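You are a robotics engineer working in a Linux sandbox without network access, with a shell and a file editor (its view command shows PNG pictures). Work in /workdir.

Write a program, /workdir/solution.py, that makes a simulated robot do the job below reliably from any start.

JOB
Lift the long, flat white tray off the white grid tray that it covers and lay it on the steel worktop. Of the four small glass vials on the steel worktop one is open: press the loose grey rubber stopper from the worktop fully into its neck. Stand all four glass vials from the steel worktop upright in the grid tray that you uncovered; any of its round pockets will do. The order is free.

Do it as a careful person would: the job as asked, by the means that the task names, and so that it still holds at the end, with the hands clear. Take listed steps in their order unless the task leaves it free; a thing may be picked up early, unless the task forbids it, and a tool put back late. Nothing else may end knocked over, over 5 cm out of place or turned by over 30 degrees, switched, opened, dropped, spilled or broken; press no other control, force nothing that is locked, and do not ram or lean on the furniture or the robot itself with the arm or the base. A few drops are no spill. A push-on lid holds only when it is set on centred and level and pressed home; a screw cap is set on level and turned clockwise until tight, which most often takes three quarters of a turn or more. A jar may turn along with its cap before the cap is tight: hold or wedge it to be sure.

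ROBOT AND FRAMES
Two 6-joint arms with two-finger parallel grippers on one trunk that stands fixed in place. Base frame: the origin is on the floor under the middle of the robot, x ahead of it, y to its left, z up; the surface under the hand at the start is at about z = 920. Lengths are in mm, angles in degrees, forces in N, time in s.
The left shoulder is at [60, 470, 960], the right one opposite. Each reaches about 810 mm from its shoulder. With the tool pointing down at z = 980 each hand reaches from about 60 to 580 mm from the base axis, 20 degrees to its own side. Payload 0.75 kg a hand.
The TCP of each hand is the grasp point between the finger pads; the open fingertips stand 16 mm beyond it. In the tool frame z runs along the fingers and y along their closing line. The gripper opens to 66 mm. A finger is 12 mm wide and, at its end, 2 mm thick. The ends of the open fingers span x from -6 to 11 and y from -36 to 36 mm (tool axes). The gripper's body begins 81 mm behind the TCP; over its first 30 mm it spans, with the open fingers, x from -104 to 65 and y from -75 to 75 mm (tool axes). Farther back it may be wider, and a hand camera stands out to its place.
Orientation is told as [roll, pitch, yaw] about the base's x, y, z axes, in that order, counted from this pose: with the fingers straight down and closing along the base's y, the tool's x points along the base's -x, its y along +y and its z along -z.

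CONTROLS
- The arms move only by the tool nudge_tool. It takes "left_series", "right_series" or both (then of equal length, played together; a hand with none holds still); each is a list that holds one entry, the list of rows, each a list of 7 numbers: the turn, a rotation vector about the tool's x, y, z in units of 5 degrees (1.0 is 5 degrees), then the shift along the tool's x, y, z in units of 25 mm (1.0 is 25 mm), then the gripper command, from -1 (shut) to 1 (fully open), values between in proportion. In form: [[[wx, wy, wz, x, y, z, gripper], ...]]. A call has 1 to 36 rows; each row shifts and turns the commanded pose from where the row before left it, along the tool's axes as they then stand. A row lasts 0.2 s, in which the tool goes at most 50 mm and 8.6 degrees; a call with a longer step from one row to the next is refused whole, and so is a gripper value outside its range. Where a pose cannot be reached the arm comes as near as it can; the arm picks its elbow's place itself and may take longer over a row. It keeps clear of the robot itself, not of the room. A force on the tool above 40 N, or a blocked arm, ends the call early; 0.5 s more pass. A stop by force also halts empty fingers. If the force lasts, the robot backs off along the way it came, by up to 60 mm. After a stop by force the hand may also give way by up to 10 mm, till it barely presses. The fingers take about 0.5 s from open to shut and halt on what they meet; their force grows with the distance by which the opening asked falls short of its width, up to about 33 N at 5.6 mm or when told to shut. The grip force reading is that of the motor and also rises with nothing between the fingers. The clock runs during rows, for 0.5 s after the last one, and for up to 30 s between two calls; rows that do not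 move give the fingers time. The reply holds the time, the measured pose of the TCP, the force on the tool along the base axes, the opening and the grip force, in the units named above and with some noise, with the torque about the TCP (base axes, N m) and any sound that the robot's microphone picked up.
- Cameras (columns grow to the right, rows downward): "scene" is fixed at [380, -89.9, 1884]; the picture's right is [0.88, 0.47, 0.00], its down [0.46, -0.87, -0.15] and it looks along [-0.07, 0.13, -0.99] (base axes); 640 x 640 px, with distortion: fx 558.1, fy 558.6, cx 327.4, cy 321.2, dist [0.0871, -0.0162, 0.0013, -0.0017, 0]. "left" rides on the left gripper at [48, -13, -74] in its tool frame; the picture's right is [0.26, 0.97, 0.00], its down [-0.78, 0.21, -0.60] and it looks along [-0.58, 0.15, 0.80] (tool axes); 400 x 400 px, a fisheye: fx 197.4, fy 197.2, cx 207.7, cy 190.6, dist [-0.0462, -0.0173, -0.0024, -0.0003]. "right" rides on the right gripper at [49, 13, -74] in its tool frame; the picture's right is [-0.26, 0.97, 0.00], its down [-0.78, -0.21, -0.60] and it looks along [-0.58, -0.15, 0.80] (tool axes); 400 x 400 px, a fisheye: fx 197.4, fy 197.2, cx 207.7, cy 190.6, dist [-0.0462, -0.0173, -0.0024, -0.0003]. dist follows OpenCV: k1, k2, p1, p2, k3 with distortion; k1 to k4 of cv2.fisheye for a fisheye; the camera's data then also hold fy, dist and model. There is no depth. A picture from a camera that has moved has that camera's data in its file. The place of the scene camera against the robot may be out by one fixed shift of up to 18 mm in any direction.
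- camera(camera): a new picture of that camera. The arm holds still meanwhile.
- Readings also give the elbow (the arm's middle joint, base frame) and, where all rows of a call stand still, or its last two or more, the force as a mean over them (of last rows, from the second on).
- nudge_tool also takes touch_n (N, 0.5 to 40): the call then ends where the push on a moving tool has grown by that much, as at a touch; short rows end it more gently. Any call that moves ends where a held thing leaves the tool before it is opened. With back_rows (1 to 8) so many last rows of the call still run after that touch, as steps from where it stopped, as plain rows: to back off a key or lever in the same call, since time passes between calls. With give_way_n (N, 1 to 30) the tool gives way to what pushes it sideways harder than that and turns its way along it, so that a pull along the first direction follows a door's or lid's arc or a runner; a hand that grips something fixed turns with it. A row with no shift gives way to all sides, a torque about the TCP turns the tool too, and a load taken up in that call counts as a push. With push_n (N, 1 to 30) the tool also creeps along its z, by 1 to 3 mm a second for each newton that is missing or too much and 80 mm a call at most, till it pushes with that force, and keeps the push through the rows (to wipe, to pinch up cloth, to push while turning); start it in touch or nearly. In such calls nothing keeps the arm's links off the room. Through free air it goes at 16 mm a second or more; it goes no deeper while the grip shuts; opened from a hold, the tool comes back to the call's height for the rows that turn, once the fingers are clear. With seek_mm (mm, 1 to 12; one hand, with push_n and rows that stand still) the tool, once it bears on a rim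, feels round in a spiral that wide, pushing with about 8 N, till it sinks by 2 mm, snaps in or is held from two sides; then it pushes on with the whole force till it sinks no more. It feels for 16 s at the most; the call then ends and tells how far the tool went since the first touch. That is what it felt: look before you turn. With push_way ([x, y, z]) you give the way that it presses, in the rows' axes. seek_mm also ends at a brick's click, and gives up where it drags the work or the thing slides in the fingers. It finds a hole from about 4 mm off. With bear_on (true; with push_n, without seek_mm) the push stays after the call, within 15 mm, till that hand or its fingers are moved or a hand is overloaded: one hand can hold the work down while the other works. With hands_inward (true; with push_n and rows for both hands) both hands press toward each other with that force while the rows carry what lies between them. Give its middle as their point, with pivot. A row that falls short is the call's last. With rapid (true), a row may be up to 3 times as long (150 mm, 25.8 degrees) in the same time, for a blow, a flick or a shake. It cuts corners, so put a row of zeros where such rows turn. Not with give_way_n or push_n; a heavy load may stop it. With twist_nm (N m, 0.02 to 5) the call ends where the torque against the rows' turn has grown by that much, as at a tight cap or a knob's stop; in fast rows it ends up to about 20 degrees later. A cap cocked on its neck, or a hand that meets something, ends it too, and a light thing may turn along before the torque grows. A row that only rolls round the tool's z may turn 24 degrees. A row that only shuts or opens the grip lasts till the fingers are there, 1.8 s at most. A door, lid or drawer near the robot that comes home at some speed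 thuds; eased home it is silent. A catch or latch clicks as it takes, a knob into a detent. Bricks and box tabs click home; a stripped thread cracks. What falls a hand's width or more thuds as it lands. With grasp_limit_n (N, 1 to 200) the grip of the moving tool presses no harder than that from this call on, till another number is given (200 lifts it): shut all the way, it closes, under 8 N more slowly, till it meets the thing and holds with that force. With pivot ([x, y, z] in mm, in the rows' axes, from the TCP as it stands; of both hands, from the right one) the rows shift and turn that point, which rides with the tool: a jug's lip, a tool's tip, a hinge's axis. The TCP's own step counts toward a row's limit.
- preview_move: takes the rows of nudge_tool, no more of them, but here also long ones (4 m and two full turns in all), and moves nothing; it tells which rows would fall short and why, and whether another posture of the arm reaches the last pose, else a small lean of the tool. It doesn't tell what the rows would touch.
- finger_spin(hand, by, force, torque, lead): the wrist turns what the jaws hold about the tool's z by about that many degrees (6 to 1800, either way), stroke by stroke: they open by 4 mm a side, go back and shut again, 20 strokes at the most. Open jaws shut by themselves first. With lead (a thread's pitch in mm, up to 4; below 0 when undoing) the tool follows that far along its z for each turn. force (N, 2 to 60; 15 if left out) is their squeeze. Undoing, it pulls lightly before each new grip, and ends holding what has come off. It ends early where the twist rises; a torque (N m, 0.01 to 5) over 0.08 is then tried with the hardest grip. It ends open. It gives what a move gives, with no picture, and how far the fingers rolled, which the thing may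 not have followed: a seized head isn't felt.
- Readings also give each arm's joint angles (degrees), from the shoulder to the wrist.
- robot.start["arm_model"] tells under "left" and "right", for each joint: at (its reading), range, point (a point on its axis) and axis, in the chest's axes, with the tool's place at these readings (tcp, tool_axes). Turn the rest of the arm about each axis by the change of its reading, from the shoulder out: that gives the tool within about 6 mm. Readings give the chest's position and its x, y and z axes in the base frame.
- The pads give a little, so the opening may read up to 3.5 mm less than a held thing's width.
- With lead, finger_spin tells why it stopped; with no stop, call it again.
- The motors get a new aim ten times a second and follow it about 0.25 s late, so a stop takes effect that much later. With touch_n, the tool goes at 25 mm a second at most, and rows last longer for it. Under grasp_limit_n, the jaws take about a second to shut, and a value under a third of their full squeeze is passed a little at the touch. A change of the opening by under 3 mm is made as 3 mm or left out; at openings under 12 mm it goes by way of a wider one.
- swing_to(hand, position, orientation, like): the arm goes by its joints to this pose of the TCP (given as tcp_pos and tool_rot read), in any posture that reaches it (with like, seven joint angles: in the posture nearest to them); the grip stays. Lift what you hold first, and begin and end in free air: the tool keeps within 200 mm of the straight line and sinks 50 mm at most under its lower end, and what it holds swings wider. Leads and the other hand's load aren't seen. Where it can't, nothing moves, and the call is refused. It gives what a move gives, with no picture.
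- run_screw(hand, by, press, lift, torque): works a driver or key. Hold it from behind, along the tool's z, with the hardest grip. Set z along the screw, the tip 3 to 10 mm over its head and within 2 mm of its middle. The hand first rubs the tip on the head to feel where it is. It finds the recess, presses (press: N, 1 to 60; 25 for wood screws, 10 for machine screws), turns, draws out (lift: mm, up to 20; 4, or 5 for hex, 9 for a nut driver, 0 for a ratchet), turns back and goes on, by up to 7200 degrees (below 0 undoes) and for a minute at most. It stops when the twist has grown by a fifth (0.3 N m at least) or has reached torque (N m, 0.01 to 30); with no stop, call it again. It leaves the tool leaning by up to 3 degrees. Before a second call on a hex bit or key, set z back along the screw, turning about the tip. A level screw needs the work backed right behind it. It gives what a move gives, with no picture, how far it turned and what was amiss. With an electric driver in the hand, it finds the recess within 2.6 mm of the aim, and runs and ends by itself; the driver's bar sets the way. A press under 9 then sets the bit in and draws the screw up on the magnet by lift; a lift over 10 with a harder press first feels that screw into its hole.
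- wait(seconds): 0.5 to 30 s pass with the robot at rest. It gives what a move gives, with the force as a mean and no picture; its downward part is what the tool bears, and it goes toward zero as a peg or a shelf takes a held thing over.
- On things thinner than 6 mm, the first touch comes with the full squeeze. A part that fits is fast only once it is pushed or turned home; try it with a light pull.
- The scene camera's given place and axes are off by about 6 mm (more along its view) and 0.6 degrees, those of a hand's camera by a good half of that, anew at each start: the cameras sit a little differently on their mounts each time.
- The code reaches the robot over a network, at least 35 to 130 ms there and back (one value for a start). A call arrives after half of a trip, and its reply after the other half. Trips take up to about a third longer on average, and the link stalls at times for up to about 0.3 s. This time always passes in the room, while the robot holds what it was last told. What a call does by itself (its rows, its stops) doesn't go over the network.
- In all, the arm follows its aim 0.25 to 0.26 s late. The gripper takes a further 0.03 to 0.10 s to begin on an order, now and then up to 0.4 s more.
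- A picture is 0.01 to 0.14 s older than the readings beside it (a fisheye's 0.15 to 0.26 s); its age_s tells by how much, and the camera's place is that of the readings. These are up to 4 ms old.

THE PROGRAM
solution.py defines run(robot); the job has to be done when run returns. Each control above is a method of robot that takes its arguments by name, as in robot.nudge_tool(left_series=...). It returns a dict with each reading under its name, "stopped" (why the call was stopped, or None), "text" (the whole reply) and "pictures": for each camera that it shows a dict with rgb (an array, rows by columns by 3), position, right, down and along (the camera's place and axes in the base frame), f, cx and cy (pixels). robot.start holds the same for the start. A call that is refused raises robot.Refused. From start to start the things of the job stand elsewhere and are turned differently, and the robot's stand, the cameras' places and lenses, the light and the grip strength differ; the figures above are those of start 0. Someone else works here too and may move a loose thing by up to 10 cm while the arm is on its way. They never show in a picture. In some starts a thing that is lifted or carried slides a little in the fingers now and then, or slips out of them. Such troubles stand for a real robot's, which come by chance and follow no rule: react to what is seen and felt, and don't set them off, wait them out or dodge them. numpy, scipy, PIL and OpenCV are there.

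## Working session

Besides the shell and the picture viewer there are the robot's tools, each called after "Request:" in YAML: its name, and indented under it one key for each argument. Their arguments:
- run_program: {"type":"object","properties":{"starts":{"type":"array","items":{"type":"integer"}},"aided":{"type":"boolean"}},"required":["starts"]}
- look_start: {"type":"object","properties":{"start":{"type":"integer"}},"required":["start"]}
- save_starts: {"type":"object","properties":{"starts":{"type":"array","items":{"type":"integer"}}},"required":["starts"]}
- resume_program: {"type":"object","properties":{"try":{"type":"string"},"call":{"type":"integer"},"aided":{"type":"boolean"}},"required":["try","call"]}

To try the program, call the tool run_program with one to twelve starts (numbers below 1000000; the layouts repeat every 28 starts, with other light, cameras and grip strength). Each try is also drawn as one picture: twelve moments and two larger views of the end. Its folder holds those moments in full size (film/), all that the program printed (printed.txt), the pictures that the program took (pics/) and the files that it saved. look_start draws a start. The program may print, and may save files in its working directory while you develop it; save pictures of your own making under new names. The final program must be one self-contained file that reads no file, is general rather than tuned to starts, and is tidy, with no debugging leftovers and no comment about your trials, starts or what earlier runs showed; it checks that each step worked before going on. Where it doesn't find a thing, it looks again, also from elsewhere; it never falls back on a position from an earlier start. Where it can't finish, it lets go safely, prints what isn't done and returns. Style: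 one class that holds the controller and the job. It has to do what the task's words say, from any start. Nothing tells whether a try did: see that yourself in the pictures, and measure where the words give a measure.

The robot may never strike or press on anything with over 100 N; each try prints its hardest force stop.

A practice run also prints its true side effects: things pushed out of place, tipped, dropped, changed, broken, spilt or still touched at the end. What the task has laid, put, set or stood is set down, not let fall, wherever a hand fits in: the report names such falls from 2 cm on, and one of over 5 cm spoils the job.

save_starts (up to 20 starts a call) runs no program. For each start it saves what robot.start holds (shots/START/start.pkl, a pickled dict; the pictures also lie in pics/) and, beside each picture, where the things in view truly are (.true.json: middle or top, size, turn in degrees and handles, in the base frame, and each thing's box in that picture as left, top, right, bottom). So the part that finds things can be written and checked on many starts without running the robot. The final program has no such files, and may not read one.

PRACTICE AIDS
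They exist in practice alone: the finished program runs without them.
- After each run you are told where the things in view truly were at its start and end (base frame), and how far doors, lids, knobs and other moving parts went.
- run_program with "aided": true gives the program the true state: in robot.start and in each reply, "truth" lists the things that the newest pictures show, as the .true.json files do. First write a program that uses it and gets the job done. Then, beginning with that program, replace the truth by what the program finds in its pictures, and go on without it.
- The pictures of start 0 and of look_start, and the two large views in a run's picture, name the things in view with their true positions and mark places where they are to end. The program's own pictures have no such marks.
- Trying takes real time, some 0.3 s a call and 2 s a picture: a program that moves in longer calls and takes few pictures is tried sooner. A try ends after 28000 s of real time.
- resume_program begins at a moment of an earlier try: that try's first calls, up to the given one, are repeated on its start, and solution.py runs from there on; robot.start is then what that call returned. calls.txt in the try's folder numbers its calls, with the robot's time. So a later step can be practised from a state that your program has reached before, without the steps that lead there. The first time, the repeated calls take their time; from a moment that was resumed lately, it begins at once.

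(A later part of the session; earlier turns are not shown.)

View /workdir/v/a.png

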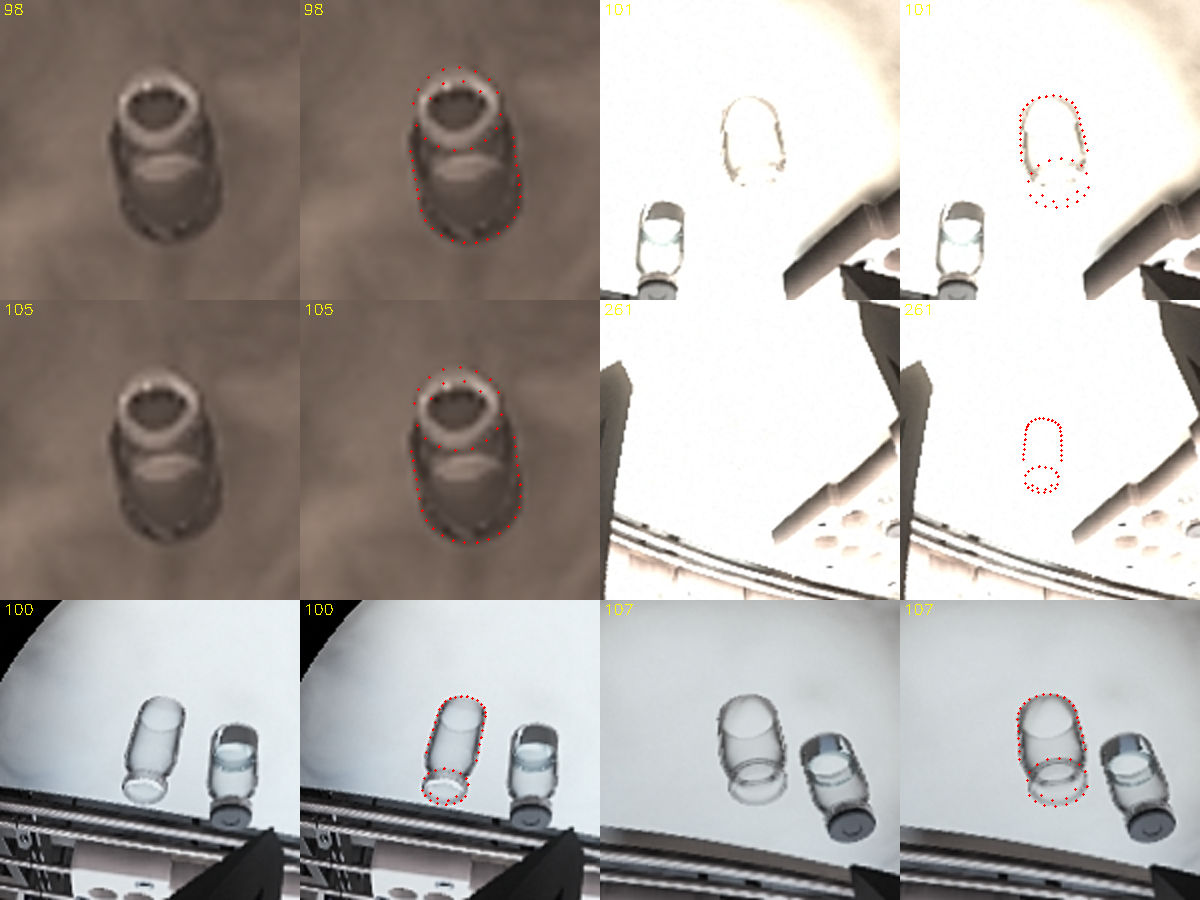

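```bash
cd /workdir && wc -l src/*.py && cat src/00_head.py src/10_motion.py
```

```text
   56 src/00_head.py
  306 src/10_motion.py
  221 src/20_eyes.py
  159 src/30_things.py
  144 src/40_plan.py
  426 src/50_job.py
 1312 total
"""Uncover the grid tray, stopper the open vial and stand all four vials in the grid.

Lengths are in mm and poses are 4x4 matrices in the base frame. The arms' readings are off by
some degrees, so each arm is first calibrated on the grid tray's pockets and each hand camera on
its own fingers. Things are found from above, then measured from close by just before use.
"""
from types import SimpleNamespace

import cv2
import numpy as np
from scipy import ndimage, optimize
from scipy.spatial.transform import Rotation

HANDS = ("left", "right")
UP = np.array([0.0, 0.0, 1.0])
JOINTS = [0, 1, 3, 4, 5, 6]
WAIST, SHOULDER, ELBOW, FOREARM, WRIST, ROLL = range(6)
# How far a joint's aim lies from the joint while it turns backward and forward (degrees).
SLACK = [[-0.22, -2.5, -0.4, -0.25, -0.38, -0.3], [0.22, -0.4, 0.5, 0.25, 0.38, 0.3]]
SHAKE = [0.6, 0, 0, 0, 1.2, 0]
ARM_LENGTH = 594.0
WRIST_CENTRE = np.array([0.0, 0.0, -200.0])
FULL_OPENING = 66.0
# Cross-sections of a finger in the tool frame: z, x from and to, y from and to beyond the opening.
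FINGER = np.array([[16.7, -1.1, 8.5, 0, 2.8], [-6, -9.3, 13, 2.2, 12.1], [-22, -15, 15, 3.8, 22],
                   [-36, -20, 17, 5.2, 32], [-50, -25, 19, 6.6, 44], [-66, -31, 22, 8.2, 48]])
FINGERTIPS = np.array([3.6, 0.0, 16.7])
FINGER_TAPER = 0.1

WORKTOP = 920.0
WORK_CENTRE, WORK_HALF = np.array([450.0, 50.0]), np.array([250.0, 670.0])
TRAVEL_HEIGHT = WORKTOP + 100
GRID_HALF, GRID_HEIGHT = np.array([116.0, 110.0]), 28.0
GRID_TOP = WORKTOP + GRID_HEIGHT
TRAY_HALF, TRAY_HEIGHT, TRAY_RIM, TRAY_WALL = np.array([47.0, 161.0]), 18.0, 9.5, 20.0
POCKETS = np.array([[36.4 * row, 32.5 * (column - 2.5), 0] for row in range(-2, 3) for column in range(6)])
POCKET_RADIUS, POCKET_DEPTH = 14.4, 16.0
OPEN, CLOSED, STOPPER, TRAY, NECK = "open vial", "stoppered vial", "stopper", "white tray", "open vial's neck"
KINDS = OPEN, CLOSED, STOPPER
AT_START, AT_END = {OPEN: 1, CLOSED: 3, STOPPER: 1}, {OPEN: 0, CLOSED: 4, STOPPER: 0}
VIAL_RADIUS, VIAL_HEIGHT = 12.5, 48.0
STOPPER_RADIUS, STOPPER_HEIGHT, FLANGE = 9.5, 10.0, 3.0
HEIGHT = {OPEN: VIAL_HEIGHT, CLOSED: VIAL_HEIGHT + FLANGE, STOPPER: STOPPER_HEIGHT, TRAY: TRAY_HEIGHT}
# How high above its foot the fingertips take a thing, and their opening around it and on it.
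GRIP = {OPEN: 22.0, CLOSED: 22.0, STOPPER: 6.3, TRAY: 5.0}
AROUND = {OPEN: 40.0, CLOSED: 40.0, STOPPER: 34.0, TRAY: 42.0}
SQUEEZE = {OPEN: 9.0, CLOSED: 9.0, STOPPER: 11.0, TRAY: 13.0}
# A stopper that only rests in the neck stands this much higher than one that is pressed home.
PROUD = 2.0
# Views of the grid for calibration: swing and least lean (degrees), and distance.
VIEWPOINTS = [(0, 20, 135), (-30, 20, 110), (25, 15, 125), (-15, 10, 100), (10, 35, 120)]
ROUNDS, SETBACKS = 30, 8

Setback = RuntimeError


class VialJob:
    """The controller of both arms, the eyes, and the steps of the job."""

    def __init__(self, robot):
        self.robot = robot
        self.reading = robot.start
        self.arms = {hand: self.describe_arm(hand) for hand in HANDS}
        self.scene_correction = np.eye(4)
        self.grid = self.tray = None
        self.things, self.mistaken, self.used_pockets = [], [], []
        self.empty_pockets = self.stoppered = None
        self.snapped = False

    @property
    def worktop(self):
        return self.grid[2, 3] - GRID_HEIGHT

    # ---------------------------------------------------------------- geometry

    @staticmethod
    def turn(vector):
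        return cv2.Rodrigues(np.asarray(vector, float))[0]

    @staticmethod
    def turn_vector(matrix):
        return Rotation.from_matrix(matrix).as_rotvec()

    @staticmethod
    def pose(position, axes):
        u, _, vt = np.linalg.svd(np.asarray(axes, float))
        result = np.eye(4)
        result[:3, :3], result[:3, 3] = u @ vt, position
        return result

    @staticmethod
    def apply(pose, points):
        return np.asarray(points, float) @ pose[:3, :3].T + pose[:3, 3]

    @staticmethod
    def shifted(pose, by):
        result = pose.copy()
        result[:3, 3] += by
        return result

    def tool_pose(self, point, heading, lean, local=(0, 0, 0)):
        """The pose that leans the fingers towards `heading` and puts their `local` at `point`."""
        axes = Rotation.from_euler("yz", [-lean, heading], degrees=True).as_matrix() * [-1, 1, -1]
        return self.pose(np.asarray(point, float) - axes @ local, axes)

    def between(self, start, goal, share):
        turn = self.turn_vector(goal[:3, :3] @ start[:3, :3].T)
        position = start[:3, 3] + share * (goal[:3, 3] - start[:3, 3])
        return self.pose(position, self.turn(share * turn) @ start[:3, :3])

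    def gap(self, start, goal):
        """The distance (mm) and the angle (degrees) between two poses."""
        angle = np.linalg.norm(self.turn_vector(goal[:3, :3] @ start[:3, :3].T))
        return np.linalg.norm(goal[:3, 3] - start[:3, 3]), np.degrees(angle)

    # ---------------------------------------------------------------- kinematics

    def describe_arm(self, hand):
        model = self.reading["arm_model"][hand]
        chest = np.array(self.reading["chest position"])
        axes = np.array(model["axis"])[JOINTS]
        tool = self.pose(chest + model["tcp"], np.transpose(model["tool_axes"]))
        camera = np.linalg.inv(tool) @ self.camera_pose(self.reading["pictures"][hand])
        return SimpleNamespace(
            hand=hand, rest=np.radians(model["at"])[JOINTS], limits=np.radians(model["range"])[JOINTS],
            points=chest + np.array(model["point"])[JOINTS], tool=tool,
            axes=axes / np.linalg.norm(axes, axis=1, keepdims=True), camera=camera, mount=camera,
            mount_by_fingers=camera, offsets=np.zeros(6), slack=np.radians(SLACK), aim=None, opening=FULL_OPENING,
            sightings=[], load=None)

    def camera_pose(self, picture):
        return self.pose(picture["position"],
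                         np.transpose([picture["right"], picture["down"], picture["along"]]))

    def forward(self, arm, angles):
        """The tool's pose and the Jacobian at these joint angles."""
        chain = np.eye(4)
        points, axes = np.zeros((6, 3)), np.zeros((6, 3))
        for j in range(6):
            points[j], axes[j] = self.apply(chain, arm.points[j]), chain[:3, :3] @ arm.axes[j]
            link = np.eye(4)
            link[:3, :3] = self.turn(arm.axes[j] * (angles[j] - arm.rest[j]))
            link[:3, 3] = arm.points[j] - link[:3, :3] @ arm.points[j]
            chain = chain @ link
        tool = chain @ arm.tool
        return tool, np.vstack([np.cross(axes, tool[:3, 3] - points).T, axes.T])

    def inverse(self, arm, goal, angles):
        """The joint angles near `angles` that give this pose, or None."""
        angles = np.array(angles)
        for _ in range(40):
            tool, jacobian = self.forward(arm, angles)
            error = np.r_[goal[:3, 3] - tool[:3, 3], self.turn_vector(goal[:3, :3] @ tool[:3, :3].T)]
            if np.abs(error[:3]).max() < 0.01 and np.abs(error[3:]).max() < 1e-4:
                return angles
            step = np.linalg.lstsq(jacobian, error, rcond=None)[0]
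            angles += step * min(1.0, 0.25 / np.abs(step).max())
        return None

    def read_angles(self, arm):
        """The joint angles as read, made finer with the tool's read pose."""
        coarse = np.radians(self.reading[f"{arm.hand}_joint angles"])[JOINTS]
        axes = Rotation.from_euler("xyz", self.reading[f"{arm.hand}_tool_rot"], degrees=True).as_matrix()
        fine = self.inverse(arm, self.pose(self.reading[f"{arm.hand}_tcp_pos"], axes * [-1, 1, -1]), coarse)
        return coarse if fine is None else fine

    def angles(self, arm):
        """The true joint angles."""
        return self.read_angles(arm) + arm.offsets

    def where(self, arm):
        """The tool's true pose."""
        return self.forward(arm, self.angles(arm))[0]

    def tool_point(self, arm, angles, local):
        """Where the tool's point `local` is at these angles, and how each joint moves it."""
        tool, jacobian = self.forward(arm, angles)
        point = self.apply(tool, local)
        return point, jacobian[:3] + np.cross(jacobian[3:].T, point - tool[:3, 3]).T

    def at_height(self, arm, angles, local, height):
        """These angles with the shoulder turned until the tool's point `local` is at `height`."""
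        angles = angles.copy()
        for _ in range(3):
            point, jacobian = self.tool_point(arm, angles, local)
            angles[SHOULDER] += (height - point[2]) / jacobian[2, SHOULDER]
        return angles

    @staticmethod
    def bearing(arm, point):
        """The direction from the shoulder to a point, in degrees."""
        return np.degrees(np.arctan2(*(point - arm.points[SHOULDER])[1::-1]))

    def solve(self, arm, goal):
        """True joint angles for this pose that are well inside the arm's ranges, or None."""
        if np.linalg.norm(self.apply(goal, WRIST_CENTRE) - arm.points[SHOULDER]) > ARM_LENGTH:
            return None
        angles = np.radians([0.0, 25, 55, 0, 85, 0])
        swing = self.bearing(arm, goal[:3, 3]) - self.bearing(arm, arm.tool[:3, 3])
        angles[WAIST] = arm.rest[WAIST] + np.radians(swing) * arm.axes[WAIST, 2]
        angles = self.inverse(arm, goal, angles)
        if angles is None:
            return None
        read, room = angles - arm.offsets, np.radians([5, 5, 28, 80, 125, 60])
        inside = (read > arm.limits[:, 0] + room).all() and (read < arm.limits[:, 1] - np.radians(5)).all()
        return angles if inside else None

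    # ---------------------------------------------------------------- motion

    def send(self, arm, aims, grips=None, **options):
        """Command a row for each of these joint aims; False if the arm was stopped."""
        rows, last = [], self.forward(arm, arm.aim)[0]
        for aim, opening in zip(aims, grips or [arm.opening] * len(aims)):
            goal = self.forward(arm, aim)[0]
            distance, angle = self.gap(last, goal)
            parts, start = int(max(distance / 48, angle / 8.2)) + 1, last
            for part in range(1, parts + 1):
                stop = self.between(start, goal, part / parts)
                step = np.linalg.inv(last) @ stop
                rows.append([*np.degrees(self.turn_vector(step[:3, :3])) / 5, *step[:3, 3] / 25,
                             2 * opening / FULL_OPENING - 1])
                last = stop
            arm.aim, arm.opening = aim.copy(), opening
        for first in range(0, len(rows), 36):
            series = {f"{arm.hand}_series": [np.array(rows[first:first + 36]).tolist()]}
            self.reading = self.robot.nudge_tool(**series, **options)
            self.snapped |= "snap" in self.reading["text"]
            if self.reading["stopped"] or "out of reach" in self.reading["text"]:
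                self.relax(arm)
                return False
        return True

    def relax(self, arm):
        """Put the aim amid each joint's slack, where the arm stands still and presses on nothing."""
        arm.aim = self.read_angles(arm) + arm.slack.mean(axis=0)
        goal = self.forward(arm, arm.aim)[0]
        angles = Rotation.from_matrix(goal[:3, :3] * [-1, 1, -1]).as_euler("xyz", degrees=True)
        self.reading = self.robot.swing_to(hand=arm.hand, position=goal[:3, 3].tolist(),
                                           orientation=angles.tolist())

    def grip(self, arm, *openings):
        """Order these openings one after the other; gives the width that the fingers reach."""
        openings = [*openings, openings[-1], openings[-1]]
        self.send(arm, [arm.aim] * len(openings), openings)
        return self.width(arm)

    def width(self, arm):
        return self.reading[f"{arm.hand}_gripper_width"]

    def follow(self, arm, path):
        """Lead the joints along `path`, taking up their slack, and leave them relaxed at its end."""
        path = np.vstack([self.angles(arm), path]) - arm.offsets
        middle = arm.slack.mean(axis=0)
        leads, run, lead = [], np.zeros(6), middle
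        for step in np.diff(path, axis=0):
            moving = np.abs(step) > np.radians(0.004)
            lead = np.where(moving, np.where(step > 0, arm.slack[1], arm.slack[0]), lead)
            run = np.where(step * run < 0, step, run + step)
            leads.append(lead)
        aims = [path[0] + (leads[0] + 2 * middle) / 3, path[0] + (5 * leads[0] + middle) / 6]
        aims += list(path[1:] + leads)
        aims += [aims[-1], path[-1] + (lead + middle) / 2, path[-1] + middle]
        if not self.send(arm, aims):
            raise Setback("the arm was stopped on its way")
        missed = np.clip(path[-1] - self.read_angles(arm), -0.01, 0.01) * (np.abs(run) > np.radians(2))
        arm.slack += 0.2 * missed

    def shares(self, start, goal, speed):
        """How far along a smooth move between two poses each row is, at `speed` mm a row."""
        distance, angle = self.gap(start, goal)
        count = int(1.5 * max(distance / speed, angle / 7)) + 3
        return (1 - np.cos(np.pi * np.arange(1, count + 1) / count)) / 2

    def carry(self, arm, goal, speed=22.0):
        """Move the tool in a straight line to this pose."""
        path = [self.angles(arm)]
        start = self.forward(arm, path[0])[0]
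        for share in self.shares(start, goal, speed):
            path.append(self.inverse(arm, self.between(start, goal, share), path[-1]))
            if path[-1] is None:
                raise Setback("a straight move leaves the arm's reach")
        self.follow(arm, path[1:])

    def travel(self, arm, goal):
        """Go to these joint angles: up first, then across above everything, and down last."""
        def lifted(angles):
            height = self.tool_point(arm, angles, FINGERTIPS)[0][2]
            return self.at_height(arm, angles, FINGERTIPS, max(height, TRAVEL_HEIGHT))

        start, path = self.angles(arm), []
        corners = [start, lifted(start), lifted(goal), goal]
        for leg, (first, last) in enumerate(zip(corners, corners[1:])):
            if np.abs(last - first).max() > 1e-3:
                shares = self.shares(self.forward(arm, first)[0], self.forward(arm, last)[0], 36 if leg == 1 else 20)
                steps = [first + share * (last - first) for share in shares]
                path += [lifted(step) for step in steps] if leg == 1 else steps
        if path:
            self.follow(arm, path)

    def park(self):
        """Draw both hands back, clear of the worktop and of the view from above."""
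        for arm in self.arms.values():
            spot = np.array([130.0, np.sign(arm.points[SHOULDER, 1]) * 230, WORKTOP + 200])
            if np.linalg.norm(self.where(arm)[:3, 3] - spot) > 30:
                self.travel(arm, self.solve(arm, self.tool_pose(spot, self.bearing(arm, spot), 0)))
                self.relax(arm)

    def line_up(self, arm, local, target, tolerance=0.5):
        """Shift the hand until lowering it would bring the tool's point `local` onto `target`.

        The waist and the wrist do the shifting, with a dying shake that frees them from friction.
        Each try ends a little off at random, so later tries correct less and ask for less.
        """
        joints, tries = [WAIST, WRIST], np.zeros(6)
        base = self.read_angles(arm) + arm.slack.mean(axis=0)
        for attempt in range(12):
            landing, jacobian = self.tool_point(arm, self.at_height(arm, self.angles(arm), local, target[2]), local)
            miss, allowed = (target - landing)[:2], tolerance + 0.08 * attempt
            if np.linalg.norm(miss) < allowed:
                return
            change = np.zeros(6)
            change[joints] = np.linalg.solve(jacobian[:2, joints], miss)
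            needed = np.abs(change) * np.linalg.norm(jacobian[:2], axis=0) > 0.7 * allowed
            if not needed.any():
                return
            tries += needed
            base = base + needed * change * np.where(tries > 1, 0.5, 1.0)
            aim, shake = np.where(needed, base, arm.aim), np.radians(SHAKE) * needed
            self.send(arm, [aim + shake * (1 - row / 8) * (-1) ** row for row in range(9)])
        raise Setback("the hand could not be lined up")

    def go_to_height(self, arm, local, height, tolerance=0.6, wary=9.0):
        """Raise or lower the tool's point `local` by the shoulder alone, which hardly shifts it.

        The last `wary` mm of a way down go in small steps and end at a light touch.
        Gives by how much the point stays above `height`.
        """
        def remaining():
            point, jacobian = self.tool_point(arm, self.angles(arm), local)
            return point[2] - height, -jacobian[2, SHOULDER]

        above, lever = remaining()
        down, goal = above > 0, arm.aim.copy()
        lead = arm.slack[int(down), SHOULDER]
        step, free_lag = max(0, above - wary) if down else above, lead * lever + 7
        goal[SHOULDER] = self.read_angles(arm)[SHOULDER] + lead
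        for _ in range(20 if down else 4):
            if (above if down else -above) < tolerance:
                break
            goal[SHOULDER] += step / lever
            count = int(abs(goal - arm.aim)[SHOULDER] * lever / 6) + 2
            shares = np.sin(np.pi / 2 * np.arange(1, count + 1) / count)
            if not self.send(arm, [arm.aim + share * (goal - arm.aim) for share in shares]):
                break
            before, (above, lever) = above, remaining()
            lag = (goal - self.read_angles(arm))[SHOULDER] * lever
            if 1 < step <= 2.5 and before - above > 0.75 * step:
                free_lag = lag
            if down and lag > free_lag + 4:
                break
            step = min(2.5, above)
        return remaining()[0]
```

```bash
cd /workdir && cat src/20_eyes.py src/30_things.py
```

```text
    # ---------------------------------------------------------------- pictures

    def look(self, arm=None):
        """A new picture from this arm's camera, or from above, with the camera's true pose."""
        name = arm.hand if arm else "scene"
        if arm:
            self.reading = self.robot.wait(seconds=0.5)
        picture = self.robot.camera(camera=name)["pictures"][name]
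        gray = picture["rgb"].astype(np.float32).mean(axis=2)
        view = SimpleNamespace(picture=picture, arm=arm, pose=self.camera_pose(picture),
                               gray=cv2.GaussianBlur(gray, (0, 0), 0.6), clear=np.ones_like(gray))
        if arm:
            view.angles, view.opening = self.read_angles(arm), self.width(arm)
            view.tool = self.forward(arm, view.angles + arm.offsets)[0]
            view.pose = view.tool @ arm.mount
            view.clear = self.clear_part(view)
        else:
            view.pose = self.scene_correction @ view.pose
        slope = cv2.Sobel(view.gray, -1, 1, 0, scale=0.125) + 1j * cv2.Sobel(view.gray, -1, 0, 1, scale=0.125)
        faint = np.maximum(2.5, cv2.GaussianBlur(view.gray, (0, 0), 8) / 40)
        grain = slope ** 2 / (np.abs(slope) ** 2 + faint ** 2) * view.clear
        view.grain = np.dstack([grain.real, grain.imag]).astype(np.float32)
        view.edges, view.white = np.abs(grain).astype(np.float32), np.percentile(view.gray, 98)
        return view

    def project(self, view, points, pose=None):
        """The pixels of these points as complex numbers, column + 1j * row."""
        pose = view.pose if pose is None else pose
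        local = (points - pose[:3, 3]) @ pose[:3, :3]
        across, depth = local[..., 0] + 1j * local[..., 1], local[..., 2]
        lens = view.picture
        k = lens["dist"]
        if lens["model"] == "fisheye":
            radius = np.abs(across) + 1e-9
            angle = np.minimum(np.arctan2(radius, depth), 1.5)
            flat = across / radius * angle * np.polyval([*k[3::-1], 1], angle ** 2)
        else:
            flat = across / depth
            square, skew = np.abs(flat) ** 2, k[3] + 1j * k[2]
            flat = flat * np.polyval([k[4], k[1], k[0], 1], square) + 2 * skew * square + np.conj(skew) * flat ** 2
        return lens["f"] * flat.real + lens["cx"] + 1j * (lens["fy"] * flat.imag + lens["cy"])

    @staticmethod
    def sample(image, pixels):
        """The image's values at these pixels, 0 outside it."""
        count = pixels.size
        table = np.resize(pixels.astype(np.complex64), (count // 1024 + 1, 1024))
        values = cv2.remap(image, table.view(np.float32).reshape(-1, 1024, 2), None, cv2.INTER_LINEAR)
        return values.reshape(table.size, -1)[:count].reshape(pixels.shape + image.shape[2:])

    def clear_part(self, view):
        """1 where a hand's picture shows the room, 0 on the fingers and outside the lens."""
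        clear = np.zeros_like(view.gray)
        cv2.circle(clear, (round(view.picture["cx"]), round(view.picture["cy"])), 192, 1, -1)
        for side in (-1, 1):
            for near, far in zip(FINGER[:-1], FINGER[1:]):
                corners = self.finger_corners(np.array([near, far]), view.opening, side)
                pixels = self.project(view, corners.reshape(-1, 3), view.arm.mount)
                hull = cv2.convexHull(np.round(np.c_[pixels.real, pixels.imag]).astype(np.int32))
                cv2.fillConvexPoly(clear, hull, 0)
        return cv2.erode(clear, np.ones((3, 3)))

    @staticmethod
    def finger_corners(sections, opening, side):
        """The corners, in the tool frame, of these cross-sections of one finger."""
        corners = np.stack([sections[:, [x, y, 0]] for x in (1, 2) for y in (3, 4)], axis=1)
        return (corners + [0, opening / 2, 0]) * [1, side, 1]

    # ---------------------------------------------------------------- outlines

    @staticmethod
    def arc(radius, height, count, first=0, last=360):
        """Short strokes (count x 2 ends x 3) along a level circle, counter-clockwise."""
        angles = np.radians(first + (last - first) * (np.arange(count) + 0.5) / count)[:, None] + [-0.02, 0.02]
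        return np.stack([radius * np.cos(angles), radius * np.sin(angles), np.full_like(angles, height)], axis=-1)

    @staticmethod
    def line(start, end, count):
        """Short strokes (count x 2 ends x 3) along a straight line."""
        shares = ((np.arange(count) + 0.5) / count)[:, None, None] + np.array([[-0.005], [0.005]])
        return np.asarray(start, float) + shares * np.subtract(end, start)

    def likeness(self, view, strokes):
        """How well edges in the picture run along each of these strokes, from -1 to 1."""
        ends = self.project(view, strokes)
        way = ends[..., 1] - ends[..., 0]
        way = (way / (np.abs(way) + 1e-9)) ** 2
        grain = self.sample(view.grain, ends.mean(axis=-1))
        return -grain[..., 0] * way.real - grain[..., 1] * way.imag

    def snap(self, view, ends, reach, mask):
        """The edge next to each projected stroke that is brighter on the stroke's right."""
        way = ends[:, 1] - ends[:, 0]
        middles, normals = ends.mean(axis=1), 1j * way / np.abs(way)
        steps = np.arange(-reach - 1, reach + 1.01, 0.25)
        pixels = middles[:, None] + steps * normals[:, None]
        profile = self.sample(view.gray, pixels)
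        rise = profile[:, 4:] - profile[:, :-4]
        best = rise[:, 2:-2].argmax(axis=1) + 2
        before, peak, after = (rise[np.arange(len(rise)), best + step] for step in (-2, 0, 2))
        offset = steps[best + 2] + np.clip(0.25 * (before - after) / (before - 2 * peak + after - 1e-6), -0.5, 0.5)
        found = (peak > 6) & (peak >= before) & (peak >= after) & (self.sample(mask, pixels).min(axis=1) > 0.5)
        return middles + offset * normals, normals, found

    def fit_edges(self, view, ends_at, spread, reaches, mask=None):
        """Fit the numbers, expected within `spread` of 0, from which `ends_at` projects an outline.

        Gives the numbers and which strokes then lie on an edge.
        """
        spread = np.r_[spread, 0.4]
        scaled = np.zeros(len(spread))
        for reach in reaches:
            edges, normals, found = self.snap(view, ends_at((scaled * spread)[:-1]), reach,
                                              view.clear if mask is None else mask)

            def misses(trial):
                *numbers, blur = trial * spread
                return ((ends_at(np.array(numbers)).mean(axis=1) - edges) / normals).real + blur

            for _ in range(3):
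                miss = misses(scaled)
                slopes = np.stack([misses(scaled + step) - miss for step in 1e-3 * np.eye(len(spread))], axis=1) * 1e3
                weights = found / (1 + (miss / (reach / 3)) ** 2) / 0.3
                scaled -= np.linalg.solve(slopes.T * weights @ slopes + np.eye(len(spread)),
                                          slopes.T @ (weights * miss) + scaled)
        return (scaled * spread)[:-1], found & (np.abs(misses(scaled)) < 0.7)

    def nudged(self, pose, change, about):
        """`pose` turned about a point by change[3:] (radians) and shifted by change[:3]."""
        turn = self.turn(change[3:])
        return self.pose(about + turn @ (pose[:3, 3] - about) + change[:3], turn @ pose[:3, :3])

    # ---------------------------------------------------------------- the grid and calibration

    def spot_grid(self, view, near, span, tilts, yaws):
        """Search the picture for the pattern of pockets; gives the grid's pose as it appears."""
        pitch, best = 2.5, (0.0, None)
        xs, ys = (np.arange(-half - 125, half + 125, pitch) for half in span)
        plane = np.stack(np.meshgrid(xs, ys, [0.0], indexing="ij"), axis=-1)[:, :, 0]
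        within = (np.abs(plane[..., :2]) <= span).all(axis=-1)
        reachable = self.apply(near, plane)[..., 0] < WORK_CENTRE[0] + WORK_HALF[0]
        radii = np.hypot(*np.mgrid[-8:9, -8:9]) * pitch
        for tilt in [(0, 0, 0, a, b, 0) for a in np.radians(tilts) for b in np.radians(tilts)]:
            frame = self.nudged(near, np.array(tilt), near[:3, 3])
            pixels = self.project(view, self.apply(frame, plane))
            top = np.log(self.sample(view.gray, pixels) + 10)
            around = cv2.erode(cv2.dilate(top, np.ones((3, 3))), np.uint8(np.abs(radii - 16.3) < 1.3))
            pocket = np.clip(around - cv2.dilate(top, np.uint8(radii < 7)), 0, 0.1) * 10
            pocket *= reachable & (self.sample(view.clear, pixels) > 0.5)
            for yaw in np.radians(yaws):
                pattern = np.zeros((101, 101), np.float32)
                cells = np.round(POCKETS @ self.turn(yaw * UP).T / pitch).astype(int) + 50
                pattern[cells[:, 0], cells[:, 1]] = 1
                score = cv2.filter2D(cv2.GaussianBlur(pocket, (0, 0), 1), -1, pattern) * within
                cell = np.unravel_index(score.argmax(), score.shape)
                if score[cell] > best[0]:
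                    best = score[cell], frame @ self.pose(plane[cell], self.turn(yaw * UP))
        return best[1]

    def fit_grid(self, view, guess, reaches=(6, 4, 3, 2, 1.5), least=7):
        """The grid's pose as it appears in this picture, from the rims of its pockets, or None."""
        if guess is None:
            return None
        rims = (POCKETS[:, None, None] + self.arc(POCKET_RADIUS, 0, 20)).reshape(-1, 2, 3)
        change, on_edge = self.fit_edges(
            view, lambda c: self.project(view, self.apply(self.nudged(guess, c, guess[:3, 3]), rims)),
            [5, 5, 5] + [0.05 if view.arm else 0.01] * 3, reaches)
        view.pockets = on_edge.reshape(len(POCKETS), -1).mean(axis=1)
        return self.nudged(guess, change, guess[:3, 3]) if (view.pockets > 0.5).sum() >= least else None

    def finger_edges(self, opening):
        """Strokes along the fingers' outlines as a hand camera sees them, bright side right."""
        corners = np.array([[-18, 4.6, -30], [-2.8, 0.5, 12], [0.3, 0.07, 16.7], [5.6, 0.07, 16.7],
                            [8.9, 3.7, 14], [13, 12.1, -6]]) + [0, opening / 2, 0]
        strokes = np.vstack([self.line(*corners[i:i + 2], count) for i, count in ((0, 15), (2, 4), (4, 11))])
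        return np.vstack([strokes[:, ::-1], strokes * [1, -1, 1]])

    def calibrate_mount(self, arm, views):
        """Find where the camera sits on the hand, from its fingers at several openings."""
        strokes = [self.finger_edges(view.opening) for view in views]
        shifts = np.stack(np.meshgrid(*[np.arange(-14, 14.1, 1.0)] * 3), axis=-1).reshape(-1, 3)
        score = -0.002 * (shifts ** 2).sum(axis=1)
        for view, edges in zip(views, strokes):
            ends = self.project(view, edges[::2] - shifts[:, None, None], arm.camera)
            side = 2j * np.exp(1j * np.angle(ends[..., 1] - ends[..., 0]))
            bright, dark = (self.sample(view.gray, ends[..., 0] + sign * side) for sign in (1, -1))
            score += np.clip((bright - dark) / 60, -0.5, 1).sum(axis=1)
        start = self.shifted(arm.camera, shifts[score.argmax()])
        changes = []
        for view, edges in zip(views, strokes):
            change, on_edge = self.fit_edges(
                view, lambda c: self.project(view, edges, self.nudged(start, c, FINGERTIPS)),
                [2, 2, 2, 0.003, 0.003, 0.003], (3, 2, 1.5), mask=np.ones_like(view.gray))
            if min(on_edge[:30].sum(), on_edge[30:].sum()) >= 15:
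                changes.append(change)
        if changes:
            arm.mount = arm.mount_by_fingers = self.nudged(start, np.median(changes, axis=0), FINGERTIPS)
        return bool(changes)

    def calibrate(self):
        """Fit the grid's pose, the joints' offsets and the cameras' mounts to all sightings."""
        arms = list(self.arms.values())
        spread = np.r_[np.radians([0.8, 0.5, 0.5, 3, 3, 3]), 0.3, 0.3, 0.3, np.radians([0.35] * 3)]

        def misses(numbers):
            self.grid = self.pose([*numbers[:2], GRID_TOP + numbers[2]], self.turn(numbers[3] * UP))
            result = [[numbers[2] / 1.5], numbers[4:]]
            for arm, errors in zip(arms, numbers[4:].reshape(2, 12) * spread):
                arm.offsets, arm.mount = errors[:6], self.nudged(arm.mount_by_fingers, errors[6:], FINGERTIPS)
                for angles, camera in arm.sightings:
                    tool = self.forward(arm, angles + arm.offsets)[0]
                    error = np.linalg.inv(tool) @ self.grid @ camera @ np.linalg.inv(arm.mount)
                    result += [(self.apply(error, [0, 0, 80]) - [0, 0, 80]) / 0.5,
                               self.turn_vector(error[:3, :3]) / np.radians(0.25)]
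            return np.concatenate(result)

        guess = np.r_[self.grid[:2, 3], 0, self.turn_vector(self.grid[:3, :3])[2], np.zeros(24)]
        best = optimize.least_squares(misses, guess, loss="soft_l1", f_scale=2, ftol=1e-4,
                                      x_scale=[1, 1, 1, 0.003] + [1] * 24)
        return misses(best.x)[25:]

    # ---------------------------------------------------------------- vials and the stopper

    def shape(self, kind):
        """The outline of a round thing whose foot is the origin and whose x points at the camera."""
        def sides(bottom, count):
            return [self.line([0, y, bottom], [0, y, 31], count) for y in (-12.2, 12.2)]

        def near(radius, height, count):
            return [self.arc(radius, height, count, -90, 90)]

        def far(radius, height, count, span=90):
            return [self.arc(radius, height, count, 180 - span, 180 + span)]

        if kind == NECK:
            return np.vstack(sides(22, 4) + near(8, 45, 10) + far(6.5, 38, 8, 60) + far(10, 48, 6, 60))
        parts = [] if kind == STOPPER else sides(2, 6) + near(12.1, 1, 13)
        if kind == OPEN:
            return np.vstack(parts + near(10, 44, 8) + far(10, 47.5, 8) + far(6.3, 48, 4))
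        top = HEIGHT[kind]
        return np.vstack(parts + near(9.4, top - 2.4, 12) + far(9.25, top - 0.5, 12) + far(4.25, top, 3, 70))

    @staticmethod
    def facing(view, strokes, feet, axes=UP):
        """These strokes set on each foot and axis, and turned towards the camera."""
        across = np.cross(axes, view.pose[:3, 3] - feet)
        across /= np.linalg.norm(across, axis=-1, keepdims=True)
        frames = np.stack(np.broadcast_arrays(np.cross(across, axes), across, axes), axis=-2)
        points = strokes.reshape(-1, 3) @ frames + feet[..., None, :]
        return points.reshape(points.shape[:-2] + strokes.shape)

    def rate(self, view, kind, feet, axes=UP):
        """How well a thing of this kind on each foot agrees with the picture; seen end on, it shows no sides."""
        strokes, sight = self.shape(kind), feet - view.pose[:3, 3]
        slant = np.linalg.norm(np.cross(axes, sight), axis=-1) / np.linalg.norm(sight, axis=-1)
        weights = np.where(strokes[:, 0, 2] == strokes[:, 1, 2], 1, np.minimum(1, (slant[..., None] / 0.15) ** 2))
        return np.average(self.likeness(view, self.facing(view, strokes, feet, axes)), axis=-1, weights=weights)

    @staticmethod
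    def lattice(centre, span, pitch):
        """Level points at this pitch within `span` (x and y) of the centre."""
        xs, ys = (np.arange(-(half // pitch), half // pitch + 1) * pitch for half in np.broadcast_to(span, 2))
        return centre + np.stack(np.meshgrid(xs, ys, [0.0], indexing="ij"), axis=-1)[:, :, 0]

    def outside(self, pose, half, points):
        """How far these points lie outside a rectangle, seen from above."""
        return (np.abs(self.apply(np.linalg.inv(pose), points)[..., :2]) - half).max(axis=-1)

    def measure(self, views, kind, foot, span):
        """The foot within `span` of `foot` that fits these pictures best, and how well the last one fits.

        Several pictures also tell its height.
        """
        level, rise = foot[2], 2.4 * (len(views) > 1)
        for reach, pitch in ((span, 0.6), (0.6, 0.2)):
            heights = np.arange(-rise, rise + 0.01, pitch)[:, None, None] * UP
            feet = (self.lattice(foot, reach + 0.01, pitch).reshape(-1, 3) + heights).reshape(-1, 3)
            scores = [self.rate(view, kind, feet) for view in views]
            best = np.argmax(np.mean(scores, axis=0) - 0.02 * (feet[:, 2] - level) ** 2)
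            foot, rise = feet[best], rise / 4
        return foot, scores[-1][best]

    def shades(self, view, image, foot, *arc):
        """The image's values along an arc round the axis of a thing that stands on this foot."""
        return self.sample(image, self.project(view, self.facing(view, self.arc(*arc), foot).mean(axis=1)))

    def doubt(self, view, kind, foot):
        """How much the shades of a thing, against those around it, speak against its kind."""
        top = HEIGHT[kind]
        around = np.median(self.shades(view, view.gray, foot, 30, top / 2, 24)) + 1
        light = np.sqrt(around * view.white)
        doubts = [self.shades(view, view.edges, foot, 30, top / 2, 24).mean() - 0.36]
        if kind == OPEN:
            doubts.append(1.5 * (0.67 - np.median(self.shades(view, view.gray, foot, 8, top, 12)) / light))
        else:
            doubts.append(1.5 * (np.percentile(self.shades(view, view.gray, foot, 6, top, 12), 90) / light - 0.53))
        if kind == STOPPER:
            doubts.append(0.7 - np.percentile(self.shades(view, view.gray, foot, 13, top - 1, 16), 20) / around)
        else:
            doubts.append(self.shades(view, view.gray, foot, 11, 2, 8, -80, 80).mean() / light - 0.68)
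        return 2 * np.clip(doubts, 0, None).sum()

    def candidates(self, view, centre, span):
        """What may be a vial or a stopper on the worktop within `span` of the centre, best first."""
        pitch, found = 1.2 if view.arm else 2.0, []
        feet = self.lattice(np.r_[centre[:2], self.worktop], span, pitch)
        free = (self.outside(self.grid, GRID_HALF, feet) > 6) & (self.outside(self.tray, TRAY_HALF, feet) > 6)
        free &= self.sample(cv2.blur(view.edges, (15, 15)), self.project(view, feet)) > (0 if view.arm else 0.14)
        batches = np.array_split(feet[free], free.sum() // 2000 + 1)
        for kind in KINDS:
            scores = np.zeros(free.shape)
            scores[free] = np.concatenate([self.rate(view, kind, batch) for batch in batches])
            for foot in feet[(scores == ndimage.maximum_filter(scores, 7)) & (scores > 0.35)]:
                foot, score = self.measure([view], kind, foot, pitch)
                score -= self.doubt(view, kind, foot)
                score -= 0.15 * sum(old.kind == kind and np.linalg.norm(foot - old.foot) < 6 for old in self.mistaken)
                if score > 0.42:
                    found.append(SimpleNamespace(kind=kind, foot=foot, score=score, pocket=None))
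        return sorted(found, key=lambda thing: -thing.score)

    def find_things(self, view, centre, span):
        """Add to the known things those candidates that together make up the missing ones best."""
        def apart(one, other):
            pixels = [self.project(view, thing.foot + np.outer([0, 0.5, 1], HEIGHT[thing.kind] * UP))
                      for thing in (one, other)]
            size = np.abs(np.diff(self.project(view, one.foot + np.outer([0, 1], [18, 0, 0]))))
            return (np.linalg.norm(one.foot - other.foot) > 20
                    and np.abs(pixels[0][:, None] - pixels[1]).min() > size * (not view.arm))

        sets = [[]]
        for new in self.candidates(view, centre, span)[:14]:
            sets += [chosen + [new] for chosen in sets if all(apart(new, old) for old in self.things + chosen)
                     and sum(old.kind == new.kind for old in chosen) < self.missing(new.kind)]
        self.things += max(sets, key=lambda chosen: sum(new.score - 0.2 - 0.15 * (new.kind == STOPPER) for new in chosen))

    def missing(self, kind):
        """How many things of this kind there are besides the known ones."""
        known = sum(thing.kind == kind for thing in self.things)
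        return (AT_END if self.stoppered else AT_START)[kind] - known

    # ---------------------------------------------------------------- the white tray

    def tray_outline(self):
        strokes = []
        for inset, z in ((0, TRAY_HEIGHT), (TRAY_RIM, TRAY_HEIGHT), (TRAY_WALL, 11)):
            x, y = TRAY_HALF - inset
            for sign in (-1, 1):
                strokes += [self.line([sign * x, 10 - y, z], [sign * x, y - 10, z], 10),
                            self.line([8 - x, sign * y, z], [x - 8, sign * y, z], 5)]
        return np.vstack(strokes)

    def settled(self, tray):
        """The tray at this place and turn as it rests: on the grid, on the worktop, or from one to the other."""
        yaw = np.arctan2(tray[1, 0], tray[0, 0])
        level, length = self.pose([*tray[:2, 3], self.worktop], self.turn(yaw * UP)), TRAY_HALF[1]
        bottom = self.lattice(np.zeros(3), TRAY_HALF - 3, 2)
        borne = bottom[self.outside(self.grid, GRID_HALF, self.apply(level, bottom)) < 0, 1]
        if not len(borne):
            return level
        if borne.min() <= 0 <= borne.max():
            return self.shifted(level, GRID_HEIGHT * UP)
        edge = borne[np.abs(borne).argmin()]
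        slope = GRID_HEIGHT / (abs(edge) + length)
        return level @ self.pose(slope * length * UP, self.turn([np.sign(edge) * slope, 0, 0]))

    def find_tray(self, view, near, span, turns):
        """The best pose of the tray's foot within `span` and `turns` degrees of `near`, and its fit."""
        outline = self.tray_outline()
        for reach, pitch, turn, step in ((span, 2.5, turns, 1.5), (10, 2, 1.0, 1.0), (2.5, 0.8, 1.0, 0.5)):
            near = self.settled(near)
            feet, best = self.lattice(near[:3, 3], reach, pitch).reshape(-1, 3), (-1.0, near)
            for yaw in np.radians(np.arange(-turn, turn + 0.01, step)):
                axes = self.turn(yaw * UP) @ near[:3, :3]
                scores = self.likeness(view, feet[:, None, None] + outline @ axes.T).mean(axis=-1)
                if scores.max() > best[0]:
                    best = scores.max(), self.pose(feet[scores.argmax()], axes)
            near = best[1]
        shown = self.sample(view.clear, self.project(view, self.apply(near, outline))).mean()
        return self.settled(near), best[0] / max(shown, 0.15)
```

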